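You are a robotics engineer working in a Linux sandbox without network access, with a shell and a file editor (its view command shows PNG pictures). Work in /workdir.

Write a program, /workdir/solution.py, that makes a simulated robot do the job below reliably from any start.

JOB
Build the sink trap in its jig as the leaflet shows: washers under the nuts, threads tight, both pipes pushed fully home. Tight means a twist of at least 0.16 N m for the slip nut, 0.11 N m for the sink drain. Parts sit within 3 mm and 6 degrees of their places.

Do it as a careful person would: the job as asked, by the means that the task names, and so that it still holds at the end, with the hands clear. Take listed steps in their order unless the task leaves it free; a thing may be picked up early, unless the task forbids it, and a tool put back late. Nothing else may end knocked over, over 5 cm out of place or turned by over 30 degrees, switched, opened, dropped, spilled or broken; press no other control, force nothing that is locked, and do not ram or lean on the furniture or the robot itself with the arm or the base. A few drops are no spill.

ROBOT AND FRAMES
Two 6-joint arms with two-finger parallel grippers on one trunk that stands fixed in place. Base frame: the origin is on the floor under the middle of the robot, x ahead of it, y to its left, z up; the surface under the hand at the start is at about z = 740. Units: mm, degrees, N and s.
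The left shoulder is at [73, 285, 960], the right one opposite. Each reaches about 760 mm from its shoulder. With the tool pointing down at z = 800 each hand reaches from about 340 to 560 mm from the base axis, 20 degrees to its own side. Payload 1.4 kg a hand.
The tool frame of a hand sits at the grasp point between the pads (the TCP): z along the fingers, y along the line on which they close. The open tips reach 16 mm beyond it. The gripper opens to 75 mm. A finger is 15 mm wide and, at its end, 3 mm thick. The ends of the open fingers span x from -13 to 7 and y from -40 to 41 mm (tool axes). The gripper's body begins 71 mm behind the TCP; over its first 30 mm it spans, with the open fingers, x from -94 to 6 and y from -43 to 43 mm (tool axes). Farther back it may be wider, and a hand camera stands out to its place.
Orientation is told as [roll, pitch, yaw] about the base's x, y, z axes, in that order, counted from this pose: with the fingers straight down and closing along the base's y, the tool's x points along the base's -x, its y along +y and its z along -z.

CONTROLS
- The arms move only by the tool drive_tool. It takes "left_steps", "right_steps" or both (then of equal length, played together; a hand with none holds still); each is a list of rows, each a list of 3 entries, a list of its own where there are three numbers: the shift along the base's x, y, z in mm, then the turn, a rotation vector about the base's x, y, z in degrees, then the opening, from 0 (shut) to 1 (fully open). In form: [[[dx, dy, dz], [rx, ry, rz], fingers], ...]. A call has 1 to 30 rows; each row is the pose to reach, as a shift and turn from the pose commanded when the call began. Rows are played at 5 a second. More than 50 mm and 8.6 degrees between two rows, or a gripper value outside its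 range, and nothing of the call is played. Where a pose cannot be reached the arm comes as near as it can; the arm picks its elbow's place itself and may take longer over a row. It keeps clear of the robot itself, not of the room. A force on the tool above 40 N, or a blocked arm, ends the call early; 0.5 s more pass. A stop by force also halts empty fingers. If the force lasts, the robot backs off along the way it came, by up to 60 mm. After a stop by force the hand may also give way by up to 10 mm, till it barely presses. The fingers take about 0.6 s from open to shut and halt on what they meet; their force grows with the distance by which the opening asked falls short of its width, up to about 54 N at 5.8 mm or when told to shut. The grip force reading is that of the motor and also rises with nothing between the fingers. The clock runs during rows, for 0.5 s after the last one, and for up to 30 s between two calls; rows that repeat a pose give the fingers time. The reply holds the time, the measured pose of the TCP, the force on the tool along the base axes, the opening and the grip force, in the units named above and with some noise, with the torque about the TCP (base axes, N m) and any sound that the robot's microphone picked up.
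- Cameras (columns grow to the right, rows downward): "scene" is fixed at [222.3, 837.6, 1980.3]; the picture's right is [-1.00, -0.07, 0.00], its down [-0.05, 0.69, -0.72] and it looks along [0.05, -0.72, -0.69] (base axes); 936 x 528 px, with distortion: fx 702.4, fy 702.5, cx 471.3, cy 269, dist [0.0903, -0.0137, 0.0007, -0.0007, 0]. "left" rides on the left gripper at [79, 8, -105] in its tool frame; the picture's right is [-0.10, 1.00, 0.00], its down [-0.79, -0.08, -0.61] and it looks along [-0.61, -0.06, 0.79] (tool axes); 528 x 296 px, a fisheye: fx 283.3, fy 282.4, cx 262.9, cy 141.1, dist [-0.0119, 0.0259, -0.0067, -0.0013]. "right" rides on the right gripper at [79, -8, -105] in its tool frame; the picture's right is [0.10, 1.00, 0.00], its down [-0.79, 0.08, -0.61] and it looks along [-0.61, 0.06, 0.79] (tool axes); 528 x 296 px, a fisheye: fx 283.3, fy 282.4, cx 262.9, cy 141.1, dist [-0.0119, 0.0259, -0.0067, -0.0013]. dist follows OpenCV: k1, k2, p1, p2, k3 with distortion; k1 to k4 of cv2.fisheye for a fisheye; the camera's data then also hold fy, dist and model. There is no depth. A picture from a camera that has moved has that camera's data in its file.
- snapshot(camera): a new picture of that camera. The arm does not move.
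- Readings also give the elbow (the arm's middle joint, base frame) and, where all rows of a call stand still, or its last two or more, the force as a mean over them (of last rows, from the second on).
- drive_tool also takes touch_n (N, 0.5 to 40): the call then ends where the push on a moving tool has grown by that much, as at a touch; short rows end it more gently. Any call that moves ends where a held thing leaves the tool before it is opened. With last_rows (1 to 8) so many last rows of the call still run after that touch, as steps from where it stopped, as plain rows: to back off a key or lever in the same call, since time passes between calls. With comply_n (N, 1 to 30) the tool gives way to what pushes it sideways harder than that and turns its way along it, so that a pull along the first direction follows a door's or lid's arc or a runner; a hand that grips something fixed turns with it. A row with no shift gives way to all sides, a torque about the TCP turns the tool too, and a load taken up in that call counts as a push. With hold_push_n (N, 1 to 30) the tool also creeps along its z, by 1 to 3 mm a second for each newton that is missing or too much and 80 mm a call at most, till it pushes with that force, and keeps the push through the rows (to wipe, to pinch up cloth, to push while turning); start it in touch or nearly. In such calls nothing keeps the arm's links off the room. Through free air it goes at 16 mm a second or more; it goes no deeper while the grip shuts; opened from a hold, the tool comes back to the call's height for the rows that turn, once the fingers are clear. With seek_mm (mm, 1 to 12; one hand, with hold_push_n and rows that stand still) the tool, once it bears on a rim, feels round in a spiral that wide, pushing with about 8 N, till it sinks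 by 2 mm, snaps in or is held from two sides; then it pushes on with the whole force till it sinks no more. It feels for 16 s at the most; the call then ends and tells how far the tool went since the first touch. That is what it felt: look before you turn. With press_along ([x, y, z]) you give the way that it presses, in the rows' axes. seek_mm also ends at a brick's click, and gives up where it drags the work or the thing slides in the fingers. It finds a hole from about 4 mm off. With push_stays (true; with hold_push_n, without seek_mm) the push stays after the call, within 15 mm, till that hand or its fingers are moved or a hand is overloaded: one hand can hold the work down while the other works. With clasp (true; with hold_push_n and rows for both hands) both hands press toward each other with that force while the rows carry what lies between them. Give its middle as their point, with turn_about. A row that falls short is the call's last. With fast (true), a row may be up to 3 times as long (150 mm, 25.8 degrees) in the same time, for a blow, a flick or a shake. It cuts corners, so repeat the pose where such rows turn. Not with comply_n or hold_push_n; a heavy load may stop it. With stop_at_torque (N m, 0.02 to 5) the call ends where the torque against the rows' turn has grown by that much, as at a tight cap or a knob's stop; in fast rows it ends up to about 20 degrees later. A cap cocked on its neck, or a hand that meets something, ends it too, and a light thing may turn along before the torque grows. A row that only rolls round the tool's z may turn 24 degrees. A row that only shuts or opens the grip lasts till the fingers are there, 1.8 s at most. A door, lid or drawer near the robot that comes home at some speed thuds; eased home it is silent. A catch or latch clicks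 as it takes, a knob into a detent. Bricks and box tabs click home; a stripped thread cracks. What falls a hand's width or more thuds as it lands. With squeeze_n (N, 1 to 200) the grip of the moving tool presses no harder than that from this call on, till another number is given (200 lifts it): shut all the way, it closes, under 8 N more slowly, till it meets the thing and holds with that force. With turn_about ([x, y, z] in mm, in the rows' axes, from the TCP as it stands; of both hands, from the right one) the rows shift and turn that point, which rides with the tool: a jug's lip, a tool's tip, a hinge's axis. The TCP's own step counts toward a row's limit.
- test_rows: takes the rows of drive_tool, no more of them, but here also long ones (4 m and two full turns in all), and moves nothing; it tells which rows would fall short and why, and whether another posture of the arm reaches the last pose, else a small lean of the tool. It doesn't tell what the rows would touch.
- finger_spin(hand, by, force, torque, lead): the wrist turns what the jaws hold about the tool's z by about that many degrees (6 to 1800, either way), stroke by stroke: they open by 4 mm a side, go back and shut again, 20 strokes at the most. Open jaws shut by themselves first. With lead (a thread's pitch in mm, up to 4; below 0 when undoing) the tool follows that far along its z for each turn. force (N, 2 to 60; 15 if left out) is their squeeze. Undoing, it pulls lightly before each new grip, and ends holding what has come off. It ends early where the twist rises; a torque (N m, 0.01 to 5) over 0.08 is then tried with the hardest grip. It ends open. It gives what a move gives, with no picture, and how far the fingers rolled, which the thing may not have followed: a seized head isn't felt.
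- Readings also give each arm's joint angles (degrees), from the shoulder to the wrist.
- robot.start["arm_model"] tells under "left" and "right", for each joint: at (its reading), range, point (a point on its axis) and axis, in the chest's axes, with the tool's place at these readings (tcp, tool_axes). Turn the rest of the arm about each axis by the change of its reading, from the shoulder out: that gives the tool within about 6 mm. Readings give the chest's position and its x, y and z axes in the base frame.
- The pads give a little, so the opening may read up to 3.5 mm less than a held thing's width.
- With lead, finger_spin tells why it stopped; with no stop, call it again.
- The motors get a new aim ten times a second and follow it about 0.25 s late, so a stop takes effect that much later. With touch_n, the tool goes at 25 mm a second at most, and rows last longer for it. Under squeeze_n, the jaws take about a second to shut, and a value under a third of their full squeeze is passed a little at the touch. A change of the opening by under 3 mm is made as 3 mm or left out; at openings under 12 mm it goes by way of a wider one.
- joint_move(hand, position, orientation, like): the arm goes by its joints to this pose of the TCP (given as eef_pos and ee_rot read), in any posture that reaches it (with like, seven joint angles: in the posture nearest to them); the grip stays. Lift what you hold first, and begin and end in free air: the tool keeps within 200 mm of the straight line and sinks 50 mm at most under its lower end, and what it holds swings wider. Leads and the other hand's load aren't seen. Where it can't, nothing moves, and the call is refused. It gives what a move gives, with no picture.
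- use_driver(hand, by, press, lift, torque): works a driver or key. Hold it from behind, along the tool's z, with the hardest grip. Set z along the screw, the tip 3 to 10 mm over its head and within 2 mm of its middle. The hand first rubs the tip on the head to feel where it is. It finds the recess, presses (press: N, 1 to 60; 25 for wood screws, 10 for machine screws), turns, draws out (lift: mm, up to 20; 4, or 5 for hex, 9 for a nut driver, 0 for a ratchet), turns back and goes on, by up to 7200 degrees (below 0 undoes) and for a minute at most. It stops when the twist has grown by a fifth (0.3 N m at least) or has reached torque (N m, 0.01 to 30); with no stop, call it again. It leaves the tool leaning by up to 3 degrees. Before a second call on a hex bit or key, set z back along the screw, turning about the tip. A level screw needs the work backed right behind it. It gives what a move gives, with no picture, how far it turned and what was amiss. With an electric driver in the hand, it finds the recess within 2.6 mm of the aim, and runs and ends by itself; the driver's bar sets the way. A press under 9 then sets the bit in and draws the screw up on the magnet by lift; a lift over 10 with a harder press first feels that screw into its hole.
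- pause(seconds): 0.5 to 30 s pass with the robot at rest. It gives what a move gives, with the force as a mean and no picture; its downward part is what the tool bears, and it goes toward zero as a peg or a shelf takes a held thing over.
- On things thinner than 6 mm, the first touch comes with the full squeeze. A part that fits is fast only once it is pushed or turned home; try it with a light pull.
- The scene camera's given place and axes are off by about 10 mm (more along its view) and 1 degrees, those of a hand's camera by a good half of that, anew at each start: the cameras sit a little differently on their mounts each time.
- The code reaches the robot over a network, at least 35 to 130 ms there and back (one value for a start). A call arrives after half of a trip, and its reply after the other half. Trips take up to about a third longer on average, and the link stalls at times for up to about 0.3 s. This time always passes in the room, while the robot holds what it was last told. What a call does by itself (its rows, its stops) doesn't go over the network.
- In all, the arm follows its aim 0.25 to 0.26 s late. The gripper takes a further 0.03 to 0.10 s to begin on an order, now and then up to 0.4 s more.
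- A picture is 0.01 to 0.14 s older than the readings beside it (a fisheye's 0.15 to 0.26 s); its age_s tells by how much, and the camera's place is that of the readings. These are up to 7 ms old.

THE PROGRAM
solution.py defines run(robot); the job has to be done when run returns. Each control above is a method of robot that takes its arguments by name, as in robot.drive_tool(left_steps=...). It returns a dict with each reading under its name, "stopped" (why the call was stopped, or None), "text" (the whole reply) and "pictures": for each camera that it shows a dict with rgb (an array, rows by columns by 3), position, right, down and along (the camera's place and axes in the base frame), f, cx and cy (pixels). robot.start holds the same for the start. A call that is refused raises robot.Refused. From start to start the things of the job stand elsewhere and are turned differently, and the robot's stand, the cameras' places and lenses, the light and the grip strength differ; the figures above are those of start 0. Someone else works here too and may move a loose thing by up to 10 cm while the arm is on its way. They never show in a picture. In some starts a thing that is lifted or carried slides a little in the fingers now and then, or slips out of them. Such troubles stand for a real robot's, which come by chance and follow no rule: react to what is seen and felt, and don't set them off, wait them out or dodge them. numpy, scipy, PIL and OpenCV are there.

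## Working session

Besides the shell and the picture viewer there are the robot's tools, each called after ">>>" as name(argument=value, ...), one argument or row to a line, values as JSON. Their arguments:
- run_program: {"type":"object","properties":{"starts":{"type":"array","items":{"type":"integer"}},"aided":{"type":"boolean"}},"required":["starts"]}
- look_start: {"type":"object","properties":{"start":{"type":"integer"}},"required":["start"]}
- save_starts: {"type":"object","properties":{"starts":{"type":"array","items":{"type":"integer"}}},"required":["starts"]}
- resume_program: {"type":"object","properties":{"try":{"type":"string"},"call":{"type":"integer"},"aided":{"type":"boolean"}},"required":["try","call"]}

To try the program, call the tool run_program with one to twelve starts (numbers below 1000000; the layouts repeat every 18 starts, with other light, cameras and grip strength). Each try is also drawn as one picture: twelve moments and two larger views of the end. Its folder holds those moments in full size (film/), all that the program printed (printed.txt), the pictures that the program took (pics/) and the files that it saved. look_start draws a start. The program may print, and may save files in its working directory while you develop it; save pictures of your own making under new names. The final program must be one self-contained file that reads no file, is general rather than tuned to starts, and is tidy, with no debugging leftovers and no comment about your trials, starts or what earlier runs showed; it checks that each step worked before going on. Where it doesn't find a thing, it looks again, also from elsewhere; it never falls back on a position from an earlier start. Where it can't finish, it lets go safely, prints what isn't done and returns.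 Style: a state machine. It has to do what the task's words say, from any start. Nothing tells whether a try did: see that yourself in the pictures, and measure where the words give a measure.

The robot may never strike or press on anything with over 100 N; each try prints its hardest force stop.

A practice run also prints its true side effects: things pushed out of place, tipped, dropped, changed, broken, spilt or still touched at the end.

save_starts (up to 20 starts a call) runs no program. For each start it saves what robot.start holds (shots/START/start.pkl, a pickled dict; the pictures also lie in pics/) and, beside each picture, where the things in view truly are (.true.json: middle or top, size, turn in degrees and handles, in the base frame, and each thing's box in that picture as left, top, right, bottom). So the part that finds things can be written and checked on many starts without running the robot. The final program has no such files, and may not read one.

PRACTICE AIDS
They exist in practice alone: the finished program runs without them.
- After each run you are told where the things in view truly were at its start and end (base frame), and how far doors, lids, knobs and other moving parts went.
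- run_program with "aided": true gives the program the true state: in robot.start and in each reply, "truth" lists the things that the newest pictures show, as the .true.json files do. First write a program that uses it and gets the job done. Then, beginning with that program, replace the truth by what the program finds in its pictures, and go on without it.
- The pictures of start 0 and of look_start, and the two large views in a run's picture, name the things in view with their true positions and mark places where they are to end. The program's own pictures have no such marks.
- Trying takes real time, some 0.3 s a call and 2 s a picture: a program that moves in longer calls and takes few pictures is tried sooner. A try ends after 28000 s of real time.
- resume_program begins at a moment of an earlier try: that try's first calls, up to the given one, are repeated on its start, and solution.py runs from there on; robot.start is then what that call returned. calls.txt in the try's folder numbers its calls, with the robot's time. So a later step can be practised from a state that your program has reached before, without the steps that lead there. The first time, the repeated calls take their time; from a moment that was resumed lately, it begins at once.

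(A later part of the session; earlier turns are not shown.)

View /workdir/dev/v.png

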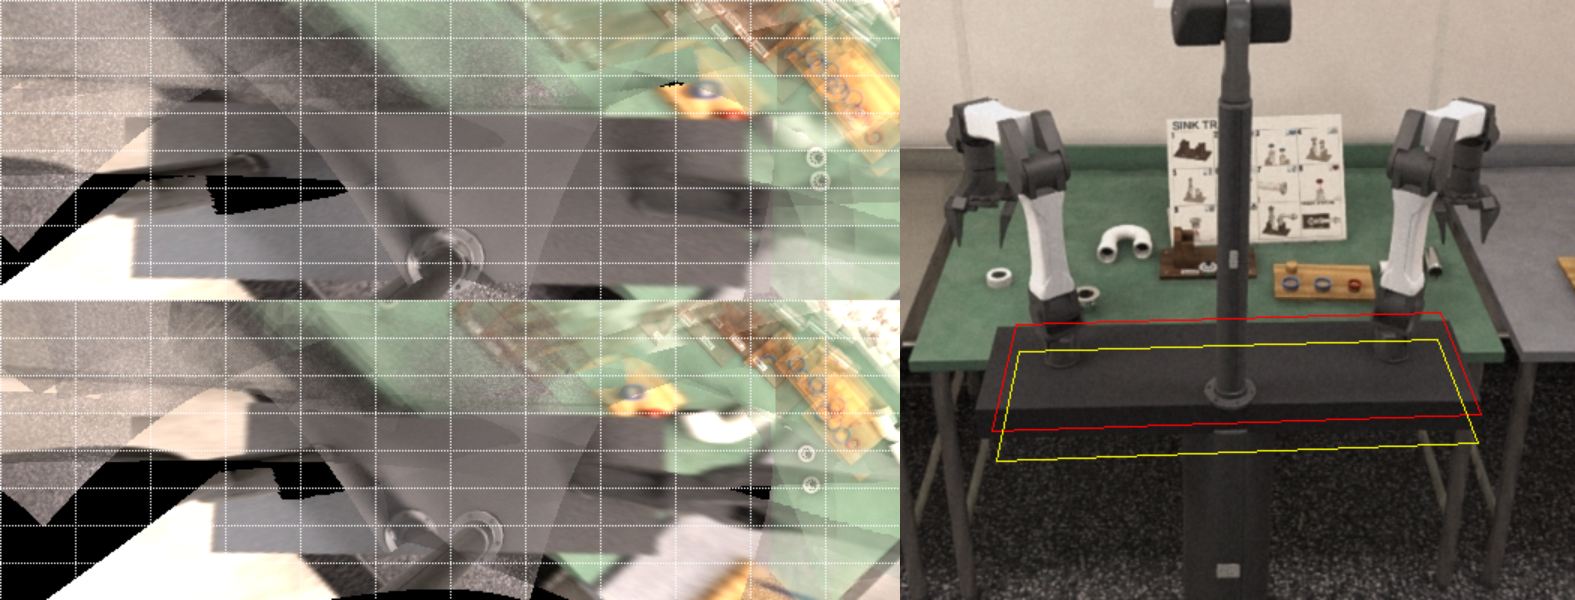

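```bash
cd /workdir; ls; wc -l src/*.py dev/*.py; cat src/a_geom.py src/b_shapes.py
```

```text
dev
pics
runs
shots
solution.py
src
start0
  136 src/a_geom.py
  152 src/b_shapes.py
  206 src/c_vision.py
   56 src/d_hand.py
   82 src/e_kin.py
  202 src/f_arm.py
   57 src/g_models.py
  108 src/h_calibrate.py
   27 dev/arm1.py
    9 dev/arm2.py
   45 dev/cal7.py
   15 dev/cal8.py
   13 dev/col0.py
   44 dev/core.py
    5 dev/fing0.py
   59 dev/fing1.py
   18 dev/jig0.py
   30 dev/jig1.py
    6 dev/jig2.py
   67 dev/lib.py
   21 dev/ortho0.py
   14 dev/ov.py
   42 dev/parts1.py
   17 dev/rec.py
   45 dev/rob.py
   13 dev/survey0.py
   12 dev/t1.py
   19 dev/t2.py
    7 dev/truth.py
 1527 total
import copy

import cv2
import numpy as np
from scipy.optimize import least_squares
from scipy.spatial import ConvexHull
from scipy.spatial.transform import Rotation

cv2.setNumThreads(1)

# ---------------------------------------------------------------- geometry
# Lengths are mm, angles degrees, poses 4 x 4 matrices (or stacks of them).

TABLE_Z = 740.0
UP = np.array([0.0, 0.0, 1.0])
IDENTITY = np.eye(4)


def unit(v):
    v = np.asarray(v, float)
    return v / (np.linalg.norm(v, axis=-1, keepdims=True) + 1e-12)


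def norm(v):
    return float(np.linalg.norm(v))


def wrap(angle):
    return (angle + 180.0) % 360.0 - 180.0


def heading(v):
    return float(np.degrees(np.arctan2(v[1], v[0])))


def angle_between(a, b):
    return float(np.degrees(np.arccos(np.clip(unit(a) @ unit(b), -1, 1))))


def identities(shape):
    T = np.empty(shape + (4, 4))
    T[...] = IDENTITY
    return T


def shift(x, y=None, z=None):
    v = np.asarray(x if y is None else (x, y, z), float)
    T = identities(v.shape[:-1])
    T[..., :3, 3] = v
    return T


def axis_turn(i, j, angle):
    angle = np.radians(angle)
    T = identities(np.shape(angle))
    T[..., i, i] = T[..., j, j] = np.cos(angle)
    T[..., j, i] = np.sin(angle)
    T[..., i, j] = -T[..., j, i]
    return T


def rot_x(angle):
    return axis_turn(1, 2, angle)


def rot_y(angle):
    return axis_turn(2, 0, angle)


def rot_z(angle):
    return axis_turn(0, 1, angle)


def turn(vector):
    T = np.eye(4)
    T[:3, :3] = cv2.Rodrigues(np.radians(np.asarray(vector, float)))[0]
    return T


def turn_vector(T):
    return Rotation.from_matrix(T[:3, :3]).as_rotvec(degrees=True)


def nudge(v):
    """Pose from a shift (first three numbers) and a rotation vector (last three)."""
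    T = turn(v[3:6])
    T[:3, 3] = v[:3]
    return T


def as_nudge(T):
    """Inverse of nudge, for turns well under 90 degrees."""
    v = (T[..., [2, 0, 1], [1, 2, 0]] - T[..., [1, 2, 0], [2, 0, 1]]) / 2
    sine = np.sqrt(np.sum(v * v, -1)) + 1e-12
    angle = np.degrees(np.arctan2(sine, (T[..., 0, 0] + T[..., 1, 1] + T[..., 2, 2] - 1) / 2))
    return np.concatenate([T[..., :3, 3], v * (angle / sine)[..., None]], -1)


def inv(T):
    back = identities(T.shape[:-2])
    back[..., :3, :3] = T[..., :3, :3].swapaxes(-1, -2)
    back[..., :3, 3:] = -back[..., :3, :3] @ T[..., :3, 3:]
    return back


def apply(T, points):
    """Points moved by one pose, or a list of points moved by each pose of a stack."""
    return np.asarray(points, float) @ T[..., :3, :3].swapaxes(-1, -2) + (T[:3, 3] if T.ndim == 2 else T[..., None, :3, 3])


def about(point, T):
    """The turn T carried out about a point."""
    return shift(point) @ T @ shift(-np.asarray(point, float))


def swing(a, b):
    """The least turn that takes direction a to direction b."""
    axis = np.cross(unit(a), unit(b))
    if norm(axis) < 1e-9:
        axis = np.cross(a, [1.0, 0.1, 0.0])
    return turn(unit(axis) * angle_between(a, b))


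def difference(A, B):
    """Shift and rotation vector, in base axes, that lead from pose A to pose B."""
    return np.concatenate([B[:3, 3] - A[:3, 3], turn_vector(B @ inv(A))])


def displaced(T, v):
    moved = turn(v[3:6]) @ T
    moved[:3, 3] = T[:3, 3] + v[:3]
    return moved


def blend(A, B, share):
    return displaced(A, difference(A, B) * share)


# ---------------------------------------------------------------- solids
# A solid gives signed distances, and the edges that a camera at `eye` could see,
# as points with their tangents, all in its own frame.

def line_edge(a, b, step):
    a, b = np.array(a, float), np.array(b, float)
    n = max(1, int(round(norm(b - a) / step)))
    return a + (b - a) * ((np.arange(n) + 0.5) / n)[:, None], np.tile(unit(b - a), (n, 1))


def circle_edge(radius, z, step):
    a = np.linspace(0, 2 * np.pi, max(12, int(2 * np.pi * radius / step)), endpoint=False)
    c, s = np.cos(a), np.sin(a)
    return np.stack([radius * c, radius * s, z + 0 * a], 1), np.stack([-s, c, 0 * a], 1)


def join_edges(edges):
    edges = list(edges) + [(np.zeros((0, 3)), np.zeros((0, 3)))]
    return np.concatenate([e[0] for e in edges]), np.concatenate([e[1] for e in edges])


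class Box:
    def __init__(self, low, high):
        low, high = np.minimum(low, high), np.maximum(low, high)
        self.middle, self.half = (low + high) / 2, (high - low) / 2

    def distance(self, P):
        d = np.abs(P - self.middle) - self.half
        x, y, z = d[..., 0], d[..., 1], d[..., 2]
        outside = np.sqrt(np.maximum(x, 0) ** 2 + np.maximum(y, 0) ** 2 + np.maximum(z, 0) ** 2)
        return outside + np.minimum(np.maximum(np.maximum(x, y), z), 0)

    def edges(self, eye, step):
        return join_edges([])


class Lines:
    """Straight edges without a body of their own."""

    def __init__(self, *polylines):
        self.pairs = [(a, b) for line in polylines for a, b in zip(line, line[1:])]

    def distance(self, P):
        return 1e3

    def edges(self, eye, step):
        return join_edges(line_edge(a, b, step) for a, b in self.pairs)


class Turned:
    """A solid of revolution about z; the profile runs anticlockwise in (r, z)."""
    CELL, RIM = 0.1, 12.0

    def __init__(self, profile, rings):
        self.profile, self.rings = np.array(profile, float), rings
        self.low = np.array([0.0, self.profile[:, 1].min() - self.RIM])
        self.high = self.profile.max(0) + self.RIM
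        width, height = ((self.high - self.low) / self.CELL).astype(int) + 1
        whole = self.profile.copy()
        whole[whole[:, 0] == 0, 0] = -1
        mask = np.zeros((height, width), np.uint8)
        cv2.fillPoly(mask, [np.round((whole - self.low) / self.CELL).astype(np.int32)], 1)
        self.field = self.CELL * (cv2.distanceTransform(1 - mask, cv2.DIST_L2, 5)
                                  - cv2.distanceTransform(mask, cv2.DIST_L2, 5))

    def distance(self, P):
        r, z = np.hypot(P[..., 0], P[..., 1]), P[..., 2]
        rc, zc = np.minimum(r, self.high[0] - self.CELL), np.clip(z, self.low[1], self.high[1] - self.CELL)
        d = self.field[((zc - self.low[1]) / self.CELL + 0.5).astype(int), (rc / self.CELL + 0.5).astype(int)]
        return d + np.hypot(r - rc, z - zc)

    def edges(self, eye, step):
        edges = [circle_edge(r, z, step) for r, z in self.rings]
        away, facing = np.hypot(eye[0], eye[1]) + 1e-9, np.arctan2(eye[1], eye[0])
        for (r0, z0), (r1, z1) in zip(self.profile, np.roll(self.profile, -1, 0)):
            if z1 - z0 < 1.0:
                continue
            cosine = (r0 - (r1 - r0) / (z1 - z0) * (z0 - eye[2])) / away
            if abs(cosine) < 1:
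                for a in (facing - np.arccos(cosine), facing + np.arccos(cosine)):
                    c, s = np.cos(a), np.sin(a)
                    edges.append(line_edge((r0 * c, r0 * s, z0), (r1 * c, r1 * s, z1), step))
        return join_edges(edges)


class Elbow:
    """A piece of tube bent about z, from angle 0 to `sweep`."""

    def __init__(self, bend, radius, sweep):
        self.bend, self.radius, self.sweep = bend, radius, np.radians(sweep)

    def distance(self, P):
        x, y = P[..., 0], P[..., 1]
        beyond = np.maximum(-y, y * np.cos(self.sweep) - x * np.sin(self.sweep))
        return np.maximum(np.hypot(np.hypot(x, y) - self.bend, P[..., 2]) - self.radius, beyond)

    def edges(self, eye, step):
        n = max(4, int(self.bend * self.sweep / step))
        a = (np.arange(n + 1) + 0.5) * self.sweep / (n + 1)
        out = np.stack([np.cos(a), np.sin(a), 0 * a], 1)
        u, v = out @ eye - self.bend, eye[2]
        cosine = self.radius / np.hypot(u, v)
        edges = []
        for side in (-1, 1):
            b = np.arctan2(v, u) + side * np.arccos(np.minimum(cosine, 1))
            P = out * (self.bend + self.radius * np.cos(b))[:, None] + UP * (self.radius * np.sin(b))[:, None]
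            smooth = (cosine < 0.8) & (np.linalg.norm(np.gradient(P, axis=0), axis=1) < 2.5 * step)
            edges.append((P[smooth], unit(np.gradient(P, axis=0))[smooth]))
        return join_edges(edges)


class Shape:
    """Solids, each at its pose, within a bounding ball."""

    def __init__(self, solids, middle, radius, grain=0.8):
        self.solids = [s if isinstance(s, tuple) else (s, None) for s in solids]
        self.middle, self.radius, self.grain = np.array(middle, float), radius, grain

    def distance(self, P):
        d = np.full(P.shape[:-1], 1e3)
        for solid, T in self.solids:
            d = np.minimum(d, solid.distance(P if T is None else apply(inv(T), P)))
        return d

    def edges(self, eye, step):
        edges = []
        for solid, T in self.solids:
            if T is None:
                edges.append(solid.edges(eye, step))
            else:
                P, along = solid.edges(apply(inv(T), eye), step)
                edges.append((apply(T, P), along @ T[:3, :3].T))
        return join_edges(edges)

    def hides(self, P, eye, margin=-0.25):
        """Which of the points this shape hides from the eye."""
        ray, length = unit(eye - P), np.linalg.norm(eye - P, axis=1)
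        nearest = np.einsum('ij,ij->i', self.middle - P, ray)
        chord = self.radius ** 2 - (np.sum((self.middle - P) ** 2, 1) - nearest ** 2)
        half = np.sqrt(np.maximum(chord, 0))
        t, end = np.maximum(nearest - half, 0.6), np.minimum(nearest + half, length)
        hidden = np.zeros(len(P), bool)
        live = np.flatnonzero((chord > 0) & (t < end))
        strides = np.arange(6) * self.grain
        while len(live):
            d = self.distance(P[live, None] + ray[live, None] * (t[live, None] + strides)[..., None])
            hidden[live] = d.min(1) < margin
            t[live] += strides[-1] + np.maximum(d[:, -1] - margin, self.grain)
            live = live[~hidden[live] & (t[live] < end[live])]
        return hidden
```

```bash
cd /workdir; cat src/c_vision.py src/d_hand.py src/e_kin.py
```

```text
# ---------------------------------------------------------------- pictures and model fitting

class Picture:
    """One camera picture with its lens model and edge gradients."""

    def __init__(self, data):
        self.rgb = np.asarray(data['rgb'])
        self.height, self.width = self.rgb.shape[:2]
        self.focal = np.array([data['f'], data.get('fy', data['f'])], float)
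        self.centre = np.array([data['cx'], data['cy']], float)
        self.dist = np.array(data.get('dist', np.zeros(5)), float)
        self.fisheye = data.get('model') == 'fisheye'
        u, _, vt = np.linalg.svd(np.array([data['right'], data['down'], data['along']], float).T)
        self.told = shift(data['position'])
        self.told[:3, :3] = u @ vt
        self.pose = self.told
        self.free = np.zeros((self.height, self.width), bool)
        self.free[2:-2, 2:-2] = True
        self.slopes = None

    def project(self, X):
        """Pixels of points given in the camera's frame."""
        k = self.dist
        if self.fisheye:
            r = np.hypot(X[..., 0], X[..., 1]) + 1e-9
            t = np.minimum(np.arctan2(r, X[..., 2]), 1.3)
            s = t * t
            scale = t * (1 + s * (k[0] + s * (k[1] + s * (k[2] + s * k[3])))) / r
            return X[..., :2] * scale[..., None] * self.focal + self.centre
        depth = np.maximum(X[..., 2], 0.4 * np.hypot(X[..., 0], X[..., 1]) + 1e-6)
        x, y = X[..., 0] / depth, X[..., 1] / depth
        s = x * x + y * y
        g = 1 + s * (k[0] + s * (k[1] + s * k[4]))
        return np.stack([x * g + 2 * k[2] * x * y + k[3] * (s + 2 * x * x),
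                         y * g + k[2] * (s + 2 * y * y) + 2 * k[3] * x * y], -1) * self.focal + self.centre

    def pixels(self, P):
        return self.project(apply(inv(self.pose), P))

    def rays(self, uv):
        """Directions, in the camera's frame, through pixels."""
        uv = np.asarray(uv, float)
        K = np.array([[self.focal[0], 0, self.centre[0]], [0, self.focal[1], self.centre[1]], [0, 0, 1]])
        undistort = cv2.fisheye.undistortPoints if self.fisheye else cv2.undistortPoints
        n = undistort(uv.reshape(-1, 1, 2), K, self.dist).reshape(uv.shape)
        return unit(np.concatenate([n, np.ones(n.shape[:-1] + (1,))], -1))

    def on_level(self, uv, z):
        ray = self.rays(uv) @ self.pose[:3, :3].T
        return self.pose[:3, 3] + ray * ((z - self.pose[2, 3]) / np.minimum(ray[..., 2], -0.02))[..., None]

    def shows(self, uv):
        i = np.round(uv).astype(int)
        return self.free[np.clip(i[..., 1], 0, self.height - 1), np.clip(i[..., 0], 0, self.width - 1)]

    def gradients(self):
        """Slopes of brightness and of two colour contrasts, scaled by the local brightness."""
        if self.slopes is None:
            rgb = self.rgb.astype(np.float32)
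            grey = rgb.mean(2)
            colour = np.dstack([rgb[..., 0] - rgb[..., 1], 0.6 * (rgb[..., 2] - rgb[..., :2].mean(2))])
            layers = np.dstack([cv2.GaussianBlur(grey, (0, 0), 0.6), 1.6 * cv2.GaussianBlur(colour, (0, 0), 0.9)])
            self.slopes = (cv2.Scharr(layers, -1, 1, 0) / 32, cv2.Scharr(layers, -1, 0, 1) / 32,
                           cv2.GaussianBlur(grey, (0, 0), 4) + 0.3 * float(np.median(grey)) + 5)
        return self.slopes

    def edge_strength(self, uv, normal):
        """How strong an edge with these normals is at pixels uv (points by samples by 2)."""
        gx, gy, level = (sample(layer, uv) for layer in self.gradients())
        nx, ny = normal[:, 0, None, None], normal[:, 1, None, None]
        across, along = np.sum((gx * nx + gy * ny) ** 2, -1), np.sum((gy * nx - gx * ny) ** 2, -1)
        return np.sqrt(np.maximum(across - 2 * along, 0)), level


def sample(image, uv):
    uv = uv.astype(np.float32)
    return cv2.remap(image, uv[..., 0], uv[..., 1], cv2.INTER_LINEAR, borderMode=cv2.BORDER_REPLICATE)


class Outline:
    """The visible edges of a shape in one picture, to be matched with the picture's edges."""
    FAINT, CLEAR = 0.012, 0.05

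    def __init__(self, picture, shape, T, others=(), spacing=3.0, mask=True):
        """T is the shape's pose in the camera's frame; others are (shape, pose in that frame)."""
        self.picture = picture
        eye = inv(T)[:3, 3]
        P, along = shape.edges(eye, spacing * norm(eye - shape.middle) / picture.focal[0])
        uv = picture.project(apply(T, P))
        inside = np.all((uv > 2) & (uv < [picture.width - 3, picture.height - 3]), 1)
        self.masked = mask
        keep = (picture.shows(uv) if mask else inside) & (np.linalg.norm(np.cross(along, unit(eye - P)), axis=1) > 0.2)
        P, along = P[keep], along[keep]
        keep = ~shape.hides(P, eye)
        P, along = P[keep], along[keep]
        for other, U in others:
            keep = ~other.hides(apply(inv(U) @ T, P), inv(U)[:3, 3])
            P, along = P[keep], along[keep]
        self.points, self.along, self.count = P, along, len(P)

    def projected(self, T):
        uv = self.picture.project(apply(T, self.points))
        d = unit(self.picture.project(apply(T, self.points + 0.1 * self.along)) - uv)
        return uv, np.stack([d[:, 1], -d[:, 0]], 1)

    def match_at(self, T, offsets):
        """Mean edge match (0 to 1) of the outline when shifted by each of the pixel offsets."""
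        uv, normal = self.projected(T)
        every = max(1, self.count // 150)
        uv, normal = uv[::every, None] + offsets, normal[::every]
        strength, level = self.picture.edge_strength(uv, normal)
        match = np.clip((strength / level - 0.5 * self.FAINT) / self.CLEAR, 0, 1) ** 0.7
        return (np.where(self.picture.shows(uv), match, 0.15) if self.masked else match).mean(0)

    def seek(self, T, reach):
        """Find up to three picture edges near each outline point."""
        self.uv, self.normal = self.projected(T)
        steps = np.arange(-reach - 0.5, reach + 0.75, 0.5)
        spots = self.uv[:, None] + self.normal[:, None] * steps[:, None]
        side = np.stack([-self.normal[:, 1], self.normal[:, 0]], 1)[:, None]
        s, level = self.picture.edge_strength(spots, self.normal)
        s = (s + sum(self.picture.edge_strength(spots + k * side, self.normal)[0] for k in (-1.2, 1.2))) / 3
        a, b, c = s[:, :-2], s[:, 1:-1], s[:, 2:]
        peak = np.where((b > a) & (b >= c), b / level[:, 1:-1], 0)
        if self.masked:
            peak *= self.picture.shows(spots[:, 1:-1])
        place = steps[1:-1] + 0.25 * (c - a) / np.maximum(2 * b - a - c, 1e-6)
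        best = np.argsort(-peak, 1)[:, :3]
        peak, self.found = np.take_along_axis(peak, best, 1), np.take_along_axis(place, best, 1)
        self.worth = np.clip((peak - self.FAINT) / self.CLEAR, 0, 1) ** 0.7 * (0.4 + 0.6 * peak / (peak[:, :1] + 1e-9))

    def errors(self, T, scale):
        """Distance of each point from its best edge, and the weight of that match."""
        moved = np.sum((self.picture.project(apply(T, self.points)) - self.uv) * self.normal, 1)
        error = moved[:, None] - self.found
        weight = self.worth / (1 + (error / scale) ** 2) ** 2
        best = np.argmax(weight, 1)[:, None]
        return np.take_along_axis(error, best, 1)[:, 0], np.take_along_axis(weight, best, 1)[:, 0]

    def equations(self, T, scale):
        """Normal equations for a nudge of the shape in its own frame."""
        error, weight = self.errors(T, scale)
        X = apply(T, self.points)
        uv = self.picture.project(X)
        slope = np.stack([np.sum((self.picture.project(X + 0.01 * e) - uv) * self.normal, 1) for e in np.eye(3)], 1)
        slope = 100 * slope @ T[:3, :3]
        J = np.hstack([slope, np.radians(np.cross(self.points, slope))])
        weight = weight / (1.3 * max(scale, 1.0)) ** 2
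        return J.T @ (J * weight[:, None]), J.T @ (error * weight)

    def support(self, T):
        """Share of the outline that lies on picture edges."""
        if self.count < 8:
            return 0.0
        self.seek(T, 2)
        error, weight = self.errors(T, 1.5)
        return float(np.mean((np.abs(error) < 1.2) & (weight > 0.1)))


def fit(poses_of, outlines, spread, stages, x=None):
    """Find the numbers x, expected within `spread` of zero, for which poses_of(x) lays the outlines on the edges.

    Returns x and its information matrix.
    """
    prior = np.diag(1.0 / np.square(spread)) if np.ndim(spread) == 1 else spread
    x = np.zeros(len(prior)) if x is None else np.array(x, float)
    H = prior
    for reach in stages:
        poses = poses_of(x)
        chains = [np.zeros((6, len(x))) for _ in poses]
        for k in range(len(x)):
            for chain, T, U in zip(chains, poses, poses_of(x + 1e-3 * np.eye(len(x))[k])):
                chain[:, k] = 1e3 * as_nudge(inv(T) @ U)
        used = [i for i, outline in enumerate(outlines) if outline.count >= 8]
        for i in used:
            outlines[i].seek(poses[i], reach)
        for scale in (0.7 * reach, 0.5 * reach, 0.4 * reach):
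            H, g = prior.copy(), prior @ x
            for i in used:
                A, b = outlines[i].equations(poses[i], scale)
                H += chains[i].T @ A @ chains[i]
                g += chains[i].T @ b
            x = x - np.linalg.solve(H, g)
            poses = poses_of(x)
    return x, H


def pixel_offsets(radius, step):
    line = np.arange(-int(radius / step), int(radius / step) + 1) * step
    offsets = np.stack(np.meshgrid(line, line), -1).reshape(-1, 2).astype(float)
    return offsets[np.hypot(*offsets.T) <= radius + 1e-6]


def slid(outline, T, radius, count=1):
    """The best poses, best first, that result from sliding the outline over the picture by up to `radius` pixels."""
    offsets = pixel_offsets(radius, 1.5)
    match = outline.match_at(T, offsets) * (1 - 0.2 * (np.hypot(*offsets.T) / radius) ** 2)
    middle = outline.picture.project(apply(T, outline.points.mean(0)))
    poses = []
    for _ in range(count):
        best = offsets[np.argmax(match)]
        match[np.hypot(*(offsets - best).T) < 5] = -1
        poses.append(swing(*outline.picture.rays(np.array([middle, middle + best]))) @ T)
    return poses


# ---------------------------------------------------------------- the gripper
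# Finger points are (x, u, z) in the tool's frame, with u counted outward from the pad.

FULL_OPENING = 75.0
FINGER_TIP = [(-17.6, 0.5, 1.9), (-4.4, 0.1, 14.5), (7.4, 0.5, 16.0), (6.5, 3.0, 14.5), (6.65, 7.65, -12.5)]
FINGER_EDGES = {-1: [(-46.6, 1.9, -35.6)] + FINGER_TIP + [(6.4, 23.7, -50.1), (3.8, 25.7, -63.0)],
                1: [(-55.2, 1.8, -46.2)] + FINGER_TIP + [(7.1, 24.7, -55.1), (6.8, 25.0, -62.0)]}
SLIDER_EDGES = ([(7.25, -8.0, -64.9), (7.25, -33.0, -64.9)], [(3.3, -35.3, -65.1), (1.5, -35.3, -71.7)])
FINGER_BALLS = np.array([  # x, u, z, radius
    (5.3, 1.6, 14.3, 1.7), (1.0, 1.6, 14.0, 1.7), (-3.2, 1.6, 13.3, 1.7),
    (4.8, 2.1, 9.5, 2.2), (-1.5, 2.1, 9.0, 2.2), (-7.5, 2.1, 8.0, 2.2),
    (4.3, 2.7, 3.0, 2.7), (-5.0, 2.7, 2.5, 2.7), (-14.0, 2.7, 1.5, 2.7),
    (3.6, 3.5, -5.0, 3.5), (-8.0, 3.5, -5.0, 3.5), (-19.0, 3.5, -5.5, 3.5),
    (2.5, 4.6, -15.0, 4.7), (-11.0, 4.6, -15.0, 4.7), (-25.0, 4.6, -15.0, 4.7),
    (0.5, 7.0, -27.0, 7.5), (-16.0, 7.0, -27.0, 7.5), (-32.0, 7.0, -27.0, 7.5),
    (-2.0, 10.5, -41.0, 10.5), (-21.0, 10.5, -41.0, 10.5), (-40.0, 10.5, -41.0, 10.5),
    (-3.0, 14.0, -57.0, 14.0), (-29.0, 14.0, -57.0, 14.0), (-55.0, 14.0, -57.0, 14.0), (-78.0, 13.0, -68.0, 15.0)])
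BODY_BALLS = np.array([(x, y, -78.0, 17.0) for x in (-82, -56, -30, -4) for y in (-32, -11, 11, 32)]
                      + [(-44, 0, -105, 36), (-44, 0, -135, 36), (15, 0, -118, 15), (42, 0, -118, 14), (62, 0, -116, 14)])


def finger_points(points, side, finger, opening):
    P = np.array(points, float)
    P[..., 1] = side * finger * (P[..., 1] + opening / 2)
    return P


def nominal_seat(side):
    """The hand camera's pose in the tool's frame, as designed."""
    return shift(79, -8 * side, -105) @ rot_z(90 - 5.6 * side) @ rot_x(-37.75)


def finger_shape(side, opening):
    lines = [finger_points(FINGER_EDGES[finger], side, finger, opening) for finger in (-1, 1)]
    lines += [finger_points(edge, side, -1, opening) for edge in SLIDER_EDGES]
    return Shape([Lines(*map(list, lines))], (0, 0, -20), 1.0)


def hand_blocks(side, opening):
    """Corners of convex blocks that cover what the hand's own camera sees of it."""
    blocks = [[(x, y, z) for x in (-94, 9) for y in (-47, 47) for z in (-71, -100)],
              finger_points([(x, u, z) for x in (-15, 7.5) for u in (-35.5, 25) for z in (-64.8, -80)], side, -1, opening),
              finger_points([(x, u, z) for x in (-94, -70) for u in (-35.5, 25) for z in (-64.8, -80)], side, 1, opening)]
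    for finger, edge in FINGER_EDGES.items():
        blocks.append(finger_points(FINGER_TIP, side, finger, opening))
        upper = edge[:2] + edge[5:] + [(-70, 2, -63), (-70, 25, -63), (7, 25, -72), (7, 3, -63)]
        blocks.append(finger_points(upper, side, finger, opening))
    return [np.array(block, float) for block in blocks]


def hand_balls(side, opening):
    """Balls (x, y, z, radius) that cover the gripper and its camera."""
    fingers = [finger_points(FINGER_BALLS, side, finger, opening) for finger in (-1, 1)]
    return np.vstack(fingers + [BODY_BALLS, [(83, -8 * side, -110, 24)]])


# ---------------------------------------------------------------- arm kinematics

TOOL_DOWN = np.diag([-1.0, 1.0, -1.0, 1.0])
JOINT_LOW = np.array([-148.0, -88.0, 22.0, -88.0, 3.0, -118.0])
JOINT_HIGH = np.array([173.0, 118.0, 175.0, 88.0, 177.0, 118.0])
WRIST_TO_TCP = np.array([44.0, 0.0, 166.3])
UPPER_ARM, FOREARM, WRIST_LINK = 264.0, np.array([-60.0, 0.0, 245.0]), 74.0
DEAD_BAND = np.array([0.25, 1.25, 0.85, 0.7, 0.7, 0.5])
STIFFNESS = np.radians([80.0, 80.0, 80.0, 10.0, 10.0, 10.0])  # N m per degree


class Kinematics:
    """One arm's links. side is +1 for the right arm and -1 for its mirror image, the left one."""

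    def __init__(self, side):
        self.side = side
        self.base = np.array([60.0, -300.0 * side, 960.0])

    def frames(self, q):
        s, q = self.side, np.moveaxis(np.asarray(q, float), -1, 0)
        F = [shift(self.base) @ rot_z(s * q[0])]
        for link in (shift(20, 0, 0) @ rot_y(q[1]), shift(0, 0, UPPER_ARM) @ rot_y(q[2]), shift(FOREARM) @ rot_y(q[3]),
                     shift(0, 0, WRIST_LINK) @ rot_x(s * (q[4] - 90)), rot_z(s * q[5]), shift(WRIST_TO_TCP)):
            F.append(F[-1] @ link)
        return F

    def tool(self, q):
        return self.frames(q)[-1]

    def axes(self, F):
        signs = (self.side, 1, 1, 1, self.side, self.side)
        return [sign * f[..., :3, column] for f, sign, column in zip(F, signs, (2, 1, 1, 1, 0, 2))]

    def jacobian(self, q, point):
        """Shift of a point that rides with the tool (mm) and turn of the tool (degrees) for each degree of each joint."""
        F = self.frames(q)
        axes = np.array(self.axes(F))
        return np.hstack([np.radians(np.cross(axes, point - np.array([f[:3, 3] for f in F[:6]]))), axes]).T

    def gravity(self, q):
        """Rough torque of the arm's weight on each joint, N m."""
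        F = self.frames(q)
        masses = ((1, 1.3, (0, 0, 132, 1)), (2, 1.0, (-50, 0, 130, 1)), (3, 0.45, (0, 0, 55, 1)), (5, 1.0, (10, 0, 60, 1)))
        middles = [(k, mass, F[k] @ middle) for k, mass, middle in masses]
        torques = []
        for j, axis in enumerate(self.axes(F)):
            moment = sum(mass * (middle - F[j][..., 3]) for k, mass, middle in middles if k >= j)
            torques.append(9.81e-3 * (axis[..., 1] * moment[..., 0] - axis[..., 0] * moment[..., 1]))
        return np.stack(torques, -1)

    def joints(self, T):
        """Joint angles for tool poses; a pose too far away gives a stretched elbow, beyond its range."""
        s = self.side
        wrist = T[..., :3, 3] - T[..., :3, :3] @ WRIST_TO_TCP - self.base
        azimuth = np.degrees(np.arctan2(wrist[..., 1], wrist[..., 0]))
        M = rot_z(-azimuth) @ T
        sway = np.degrees(np.arcsin(np.clip(-M[..., 1, 2], -1, 1)))
        pitch = (np.degrees(np.arctan2(M[..., 0, 2], M[..., 2, 2])) + 60) % 360 - 60
        roll = np.degrees(np.arctan2(M[..., 1, 0], M[..., 1, 1]))
        r = np.hypot(wrist[..., 0], wrist[..., 1]) - 20 - WRIST_LINK * np.sin(np.radians(pitch))
        z = wrist[..., 2] - WRIST_LINK * np.cos(np.radians(pitch))
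        a, b = UPPER_ARM, norm(FOREARM)
        cosine = (r * r + z * z - a * a - b * b) / (2 * a * b)
        bend = np.arccos(np.clip(cosine, -1, 1))
        shoulder = np.degrees(np.arctan2(r, z) - np.arctan2(b * np.sin(bend), a + b * np.cos(bend)))
        elbow = np.degrees(bend + np.arctan2(-FOREARM[0], FOREARM[2])) - 100 * np.maximum(cosine - 1, 0)
        return np.stack([s * azimuth, shoulder, elbow, pitch - shoulder - elbow, 90 + s * sway, s * roll], -1)


def joint_margin(q):
    return np.minimum(q - JOINT_LOW, JOINT_HIGH - q).min(-1)


# How an arm truly stands differs from its readings by joint offsets, by sag and by the play of its gears.
ARM_ERROR_SPREAD = np.array([2.5] * 6 + [0.001, 0.05, 0.1, 0.4, 0.4, 0.001] + [0.06] * 6)


def arm_bends(errors, gravity, lean):
    sag = errors[6:12] + [0, 0.06, 0, 0.4, 0.3, 0]
    return errors[:6] + sag * (gravity - [0, 9, 5, 0, 0, 0]) - (0.06 + errors[12:]) * lean
```

```bash
cd /workdir; cat src/f_arm.py src/g_models.py
```

```text
# ---------------------------------------------------------------- moving an arm

HOME = np.array([0.0, -12.0, 97.0, 70.0, 90.0, 0.0])
JOINT_SETS = np.array([[(k >> j) & 1 for j in range(6)] for k in range(64)], float)


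class Trouble(Exception):
    """A step did not work out; the message says how."""


class Arm:
    """One arm. Its joints stick within a dead band round their command, so it is commanded joint by joint."""
    JERK_ON, JERK_BACK = np.array([0.22, 0.12, 0.12, 0.11, 0.09, 0.09]), np.array([0.25, 0.33, 0.33, 0.26, 0.18, 0.18])

    def __init__(self, robot, name, arms):
        self.robot, self.name, self.arms = robot, name, arms
        self.side = 1 if name == 'right' else -1
        self.links = Kinematics(self.side)
        self.errors = np.zeros(len(ARM_ERROR_SPREAD))
        self.seat = nominal_seat(self.side)
        self.fingers, self.squeeze = 1.0, 200.0
        self.held = None
        self.extra_lag = {-1: np.zeros(6), 1: np.zeros(6)}
        self.way = np.zeros(6)
        self.read(robot.start)
        self.command, self.in_step = self.q, False

    @property
    def other(self):
        return next(arm for arm in self.arms if arm is not self)

    def read(self, reply):
        told = shift(reply[self.name + '_eef_pos'])
        told[:3, :3] = Rotation.from_euler('xyz', reply[self.name + '_ee_rot'], degrees=True).as_matrix()
        self.q = np.delete(np.array(reply[self.name + '_joint angles'], float), 2)
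        miss = difference(self.links.tool(self.q), told @ TOOL_DOWN) / [0.05, 0.05, 0.05, 0.03, 0.03, 0.03]
        J = self.links.jacobian(self.q, told[:3, 3]) / np.array([0.05, 0.05, 0.05, 0.03, 0.03, 0.03])[:, None]
        self.q = self.q + np.linalg.solve(J.T @ J + np.eye(6) / 0.03 ** 2, J.T @ miss)
        self.opening = float(reply[self.name + '_gripper_width'])
        self.force = np.array(reply[self.name + '_contact_force'], float)

    def call(self, control, **arguments):
        reply = getattr(self.robot, control)(**arguments)
        for arm in self.arms:
            arm.read(reply)
        return reply

    # -- where the hand is

    def lean(self):
        return np.clip(2 * (self.command - self.q) / DEAD_BAND, -1, 1)

    def true_joints(self, q, lean=0.0):
        return q + arm_bends(self.errors, self.links.gravity(q), lean)

    def tool(self):
        return self.links.tool(self.true_joints(self.q, self.lean()))

    def joints_for(self, T):
        """The readings at which the tool has the pose T."""
        q = self.links.joints(T)
        return q - arm_bends(self.errors, self.links.gravity(q), 0.0)

    def look(self):
        picture = HandPicture(self.robot.snapshot(camera=self.name)['pictures'][self.name], self)
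        picture.place()
        return picture

    # -- commands

    def lag(self, q, way):
        """How far the command runs ahead of joints that move the given way."""
        band = np.array([0.18, 0.13 * max(self.links.gravity(q)[1], 4.0), 0.9, 0.72, 0.68, 0.55])
        extra = np.where(way > 0, self.extra_lag[1], self.extra_lag[-1])
        return way * band + [0, 0.07, -0.3, 0, 0, 0] + np.abs(way) * extra

    def rows_to(self, commands, pace):
        rows = [self.command]
        for command in commands:
            command = np.clip(command, JOINT_LOW, JOINT_HIGH)
            probe = self.links.tool(np.linspace(rows[-1], command, 9))
            steps = as_nudge(inv(probe[:-1]) @ probe[1:])
            count = 8 * max(np.linalg.norm(steps[:, :3], axis=1).max() / 42, np.linalg.norm(steps[:, 3:], axis=1).max() / 7.8,
                            np.abs(command - rows[-1]).max() / 80) / pace
            rows += list(np.linspace(rows[-1], command, int(count) + 2)[1:])
        return rows[1:]

    def play(self, commands, pace=1.0, rest=1, **options):
        """Run through joint commands. Returns why the robot stopped early, or None."""
        rows = self.rows_to(list(commands) + [commands[-1]] * rest, pace)
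        while rows:
            batch, rows = rows[:30], rows[30:]
            origin = self.links.tool(self.command)
            steps = [difference(origin, T) for T in self.links.tool(np.array(batch))]
            steps = [[step[:3].tolist(), step[3:].tolist(), self.fingers] for step in steps]
            reply = self.call('drive_tool', squeeze_n=self.squeeze, **{self.name + '_steps': steps}, **options)
            self.command = batch[-1]
            stopped = reply['stopped'] or next((key for key in reply if 'out of reach' in key), None)
            if stopped:
                self.command, self.in_step, self.way = self.q, False, np.zeros(6)
                return stopped
        return None

    def jump(self, q):
        """Go by the robot's own joint move, after which the command is known exactly."""
        T = self.links.tool(q)
        angles = Rotation.from_matrix((T @ TOOL_DOWN)[:3, :3]).as_euler('xyz', degrees=True)
        reply = self.call('joint_move', hand=self.name, position=T[:3, 3].tolist(), orientation=angles.tolist(),
                          like=np.insert(q, 2, 0.0).tolist())
        self.command, self.in_step = (self.q, False) if reply['stopped'] else (np.array(q, float), True)

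    def follow(self, path, pace=1.0, rest=1, load=0.0, **options):
        """Take the joints along a path, leading each one by its lag. load is added to every command."""
        commands, here, command, way = [], self.q, self.command, self.way
        for q in path:
            moving = np.abs(q - here) > 0.15
            way = np.where(moving, np.sign(q - here), way)
            command = np.where(moving, q + self.lag(q, way) + load, command)
            here = np.where(moving, q, here)
            commands.append(command)
        self.way = way
        return self.play(commands, pace, rest, **options)

    def step(self, change):
        """Move the joints by a small change and learn their lag from how they answer."""
        before, way = self.q, np.sign(change)
        lead = self.command - self.q
        expected = self.lag(self.q, way)
        loaded = (way == self.way) & (way * (lead - expected) > -0.45)
        self.way = np.where(way != 0, way, self.way)
        stopped = self.play([np.where(way == 0, self.command, self.q + change + np.where(loaded, lead, expected - 0.1 * way))])
        if not stopped:
            surprise = np.clip(self.command - self.q - self.lag(self.q, way), -0.5, 0.5)
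            for sign in (-1, 1):
                moved = (way == sign) & (sign * (self.q - before) > 0.1)
                self.extra_lag[sign] = np.clip(self.extra_lag[sign] + 0.4 * surprise * moved, -0.8, 0.8)
        return stopped

    def best_change(self, miss, point, weights):
        """The joint changes expected to leave the least weighted miss, given that a joint that moves also jerks."""
        A, b = weights @ self.links.jacobian(self.true_joints(self.q), point), weights @ miss
        B = A * JOINT_SETS[:, None]
        changes = np.linalg.solve(B.swapaxes(1, 2) @ B + 0.02 * np.eye(6), (b @ B)[..., None])[..., 0] * JOINT_SETS
        jerk = np.where(np.sign(changes) == self.way, self.JERK_ON, self.JERK_BACK) * JOINT_SETS
        left = np.sum((changes @ A.T - b) ** 2, 1) + 0.6 * jerk ** 2 @ np.sum(A * A, 0)
        return changes[np.argmin(left)]

    def settle(self, goal, aim, tries=6):
        """Bring the tool to a pose as closely as the aim asks. Returns the weighted miss that is left."""
        for attempt in range(tries + 1):
            miss, point = aim.miss(self.tool(), goal)
            left = norm(aim.weights @ miss)
            if left < 1.0 or attempt == tries:
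                break
            change = self.best_change(miss, point, aim.weights)
            if not change.any():
                break
            if self.step(change):
                raise Trouble('the %s hand ran into something' % self.name)
        return left

    def grip(self, opening=0.0, squeeze=200.0):
        self.fingers, self.squeeze = float(np.clip(opening / FULL_OPENING, 0, 1)), squeeze
        return self.play([self.command], rest=2)


class Aim:
    """How exactly a point of the tool is to be placed: across and along an axis, in tilt and in spin about the axis."""

    def __init__(self, point=(0, 0, 0), axis=UP, across=1.0, along=1.0, tilt=1.5, spin=3.0):
        self.point = np.array(point, float)
        on = np.outer(unit(axis), unit(axis))
        self.weights = np.zeros((6, 6))
        self.weights[:3, :3] = on / along + (np.eye(3) - on) / across
        self.weights[3:, 3:] = on / spin + (np.eye(3) - on) / tilt

    def miss(self, tool, goal):
        here = tool @ shift(self.point)
        return difference(here, goal @ shift(self.point)), here[:3, 3]


class HandPicture(Picture):
    """A hand camera's picture, with the state of the arm that took it."""

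    def __init__(self, data, arm):
        super().__init__(data)
        self.arm, self.q, self.lean, self.opening = arm, arm.q, arm.lean(), arm.opening
        self.whole = self.free

    def place(self):
        """Work out the camera's pose, and which pixels the gripper covers, from the present calibration."""
        self.tool = self.arm.links.tool(self.arm.true_joints(self.q, self.lean))
        self.pose = self.tool @ self.arm.seat
        covered = np.zeros(self.whole.shape, np.uint8)
        share = np.linspace(0, 1, 7)[:, None, None]
        for block in hand_blocks(self.arm.side, self.opening):
            for corners in block[ConvexHull(block, qhull_options='QJ').simplices]:
                rim = (corners * (1 - share) + np.roll(corners, -1, 0) * share).swapaxes(0, 1).reshape(-1, 3)
                cv2.fillPoly(covered, [np.round(self.project(apply(inv(self.arm.seat), rim))).astype(np.int32)], 1)
        self.free = self.whole & (cv2.dilate(covered, np.ones((5, 5), np.uint8)) == 0)


# ---------------------------------------------------------------- the jig and the parts
# Each part's frame has z up as it is assembled, and its origin at its lowest point.

def rectangle(x0, x1, y0, y1, z):
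    return [(x0, y0, z), (x1, y0, z), (x1, y1, z), (x0, y1, z), (x0, y0, z)]


def jig_shape():
    """The jig, with x from SINK to WALL and its labels toward -y."""
    plate, wall, cheek = 10.1, 85.8, 76.5
    solids, lines = [Box((-110, -60, 0), (110, 60, plate))], [rectangle(-110, 110, -60, 60, z) for z in (0, plate)]
    for s in (-1, 1):
        solids += [Box((s * 58.1, -32, plate), (s * 78.2, 32, wall - 1.7)), Box((s * 61, -32, plate), (s * 78.2, 32, wall))]
        lines += [rectangle(s * 19.8, s * 60.6, -53, -38.1, plate), rectangle(s * 61, s * 78.2, -32, 32, wall),
                  [(s * 78.2, -32, plate), (s * 78.2, 32, plate)]]
        for u in (-1, 1):
            solids.append(Box((s * 31.15, u * 17.9, plate), (s * 78.2, u * 32, cheek - 1.7)))
            lines += [[(s * 78.2, u * 32, wall), (s * 78.2, u * 32, plate), (s * 31.15, u * 32, plate),
                       (s * 31.15, u * 32, cheek), (s * 58.1, u * 32, cheek)],
                      [(s * 31.15, u * 32, plate), (s * 31.15, u * 17.9, plate), (s * 31.15, u * 17.9, cheek - 2.9)],
                      [(s * 31.15, u * 32, cheek), (s * 31.15, u * 20.8, cheek)]]
    return Shape(solids + [Lines(*lines)], (0, 0, 30), 130, 1.5)


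def turned_shape(profile, rings):
    profile = np.array(profile, float)
    (radius, top), bottom = profile.max(0), profile[:, 1].min()
    return Shape([Turned(profile, profile[rings])], (0, 0, (top + bottom) / 2), np.hypot(radius, (top - bottom) / 2) + 1, 0.6)


def bend_leg(length):
    profile = [(14, 0), (17.5, 0), (17.5, length - 30), (21.5, length - 28), (21.5, length), (20, length),
               (20, length - 3), (16.2, length - 3.1), (16.2, length - 26), (14, length - 26)]
    return Turned(profile, profile[3:6])


def pipe(length):
    return Turned([(14, 0), (16, 0), (16, length), (14, length)], [(16, length), (14, length)])


JIG = jig_shape()
BEND = Shape([(Elbow(40, 17.5, 180), shift(0, 0, 57.5) @ rot_x(-90)), (bend_leg(72.5), shift(-40, 0, 57.5)),
              (bend_leg(52.5), shift(40, 0, 57.5))], (0, 0, 70), 90)
WALL_ARM = Shape([(pipe(45), shift(0, 0, 45) @ rot_x(180)), (Elbow(30, 16, 90), shift(30, 0, 45) @ rot_x(90) @ rot_z(90)),
                  (pipe(125), shift(30, 0, 75) @ rot_y(90))], (70, 0, 50), 105)
TAILPIECE = turned_shape([(14, 0), (16, 0), (16, 85), (14, 85)], [0, 1, 2, 3])
NUT = turned_shape([(22, 0), (25.5, 0), (25.5, 18), (24.5, 20), (16.85, 20), (16.85, 16.6), (22, 16.6)], [0, 1, 3, 4, 5])
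DRAIN = turned_shape([(16.5, 0), (20, 0), (20, 37), (29, 37), (29, 39), (18, 39), (16.5, 36.5)], [0, 1, 3, 4, 5])
FLANGE = turned_shape([(16.8, 0), (29, 0), (29, 6.7), (25.2, 11.7), (21.5, 16), (16.8, 16)], [0, 1, 2, 5])
WASHER = turned_shape([(16.5, 0), (18.1, 0), (19, 9.8), (16.5, 9.8)], [1, 2, 3])
GASKET = turned_shape([(10.6, 0), (13, 0), (13, 7.3), (16, 7.3), (16, 9.8), (10.6, 9.8)], [1, 3, 4, 5])
STRAINER = turned_shape([(0, 0), (16.5, 0), (16.5, 12), (21, 12), (21, 13.5), (3, 13.5), (3, 21), (6.3, 21), (6.3, 31.5),
                         (4.3, 33.5), (0, 33.5)], [1, 4, 7, 9])
BOARD = Shape([Box((-110, -67.5, 0), (110, 67.5, 14)), Lines(*[rectangle(-110, 110, -67.5, 67.5, z) for z in (0, 14)])],
              (0, 0, 7), 130, 1.5)
```

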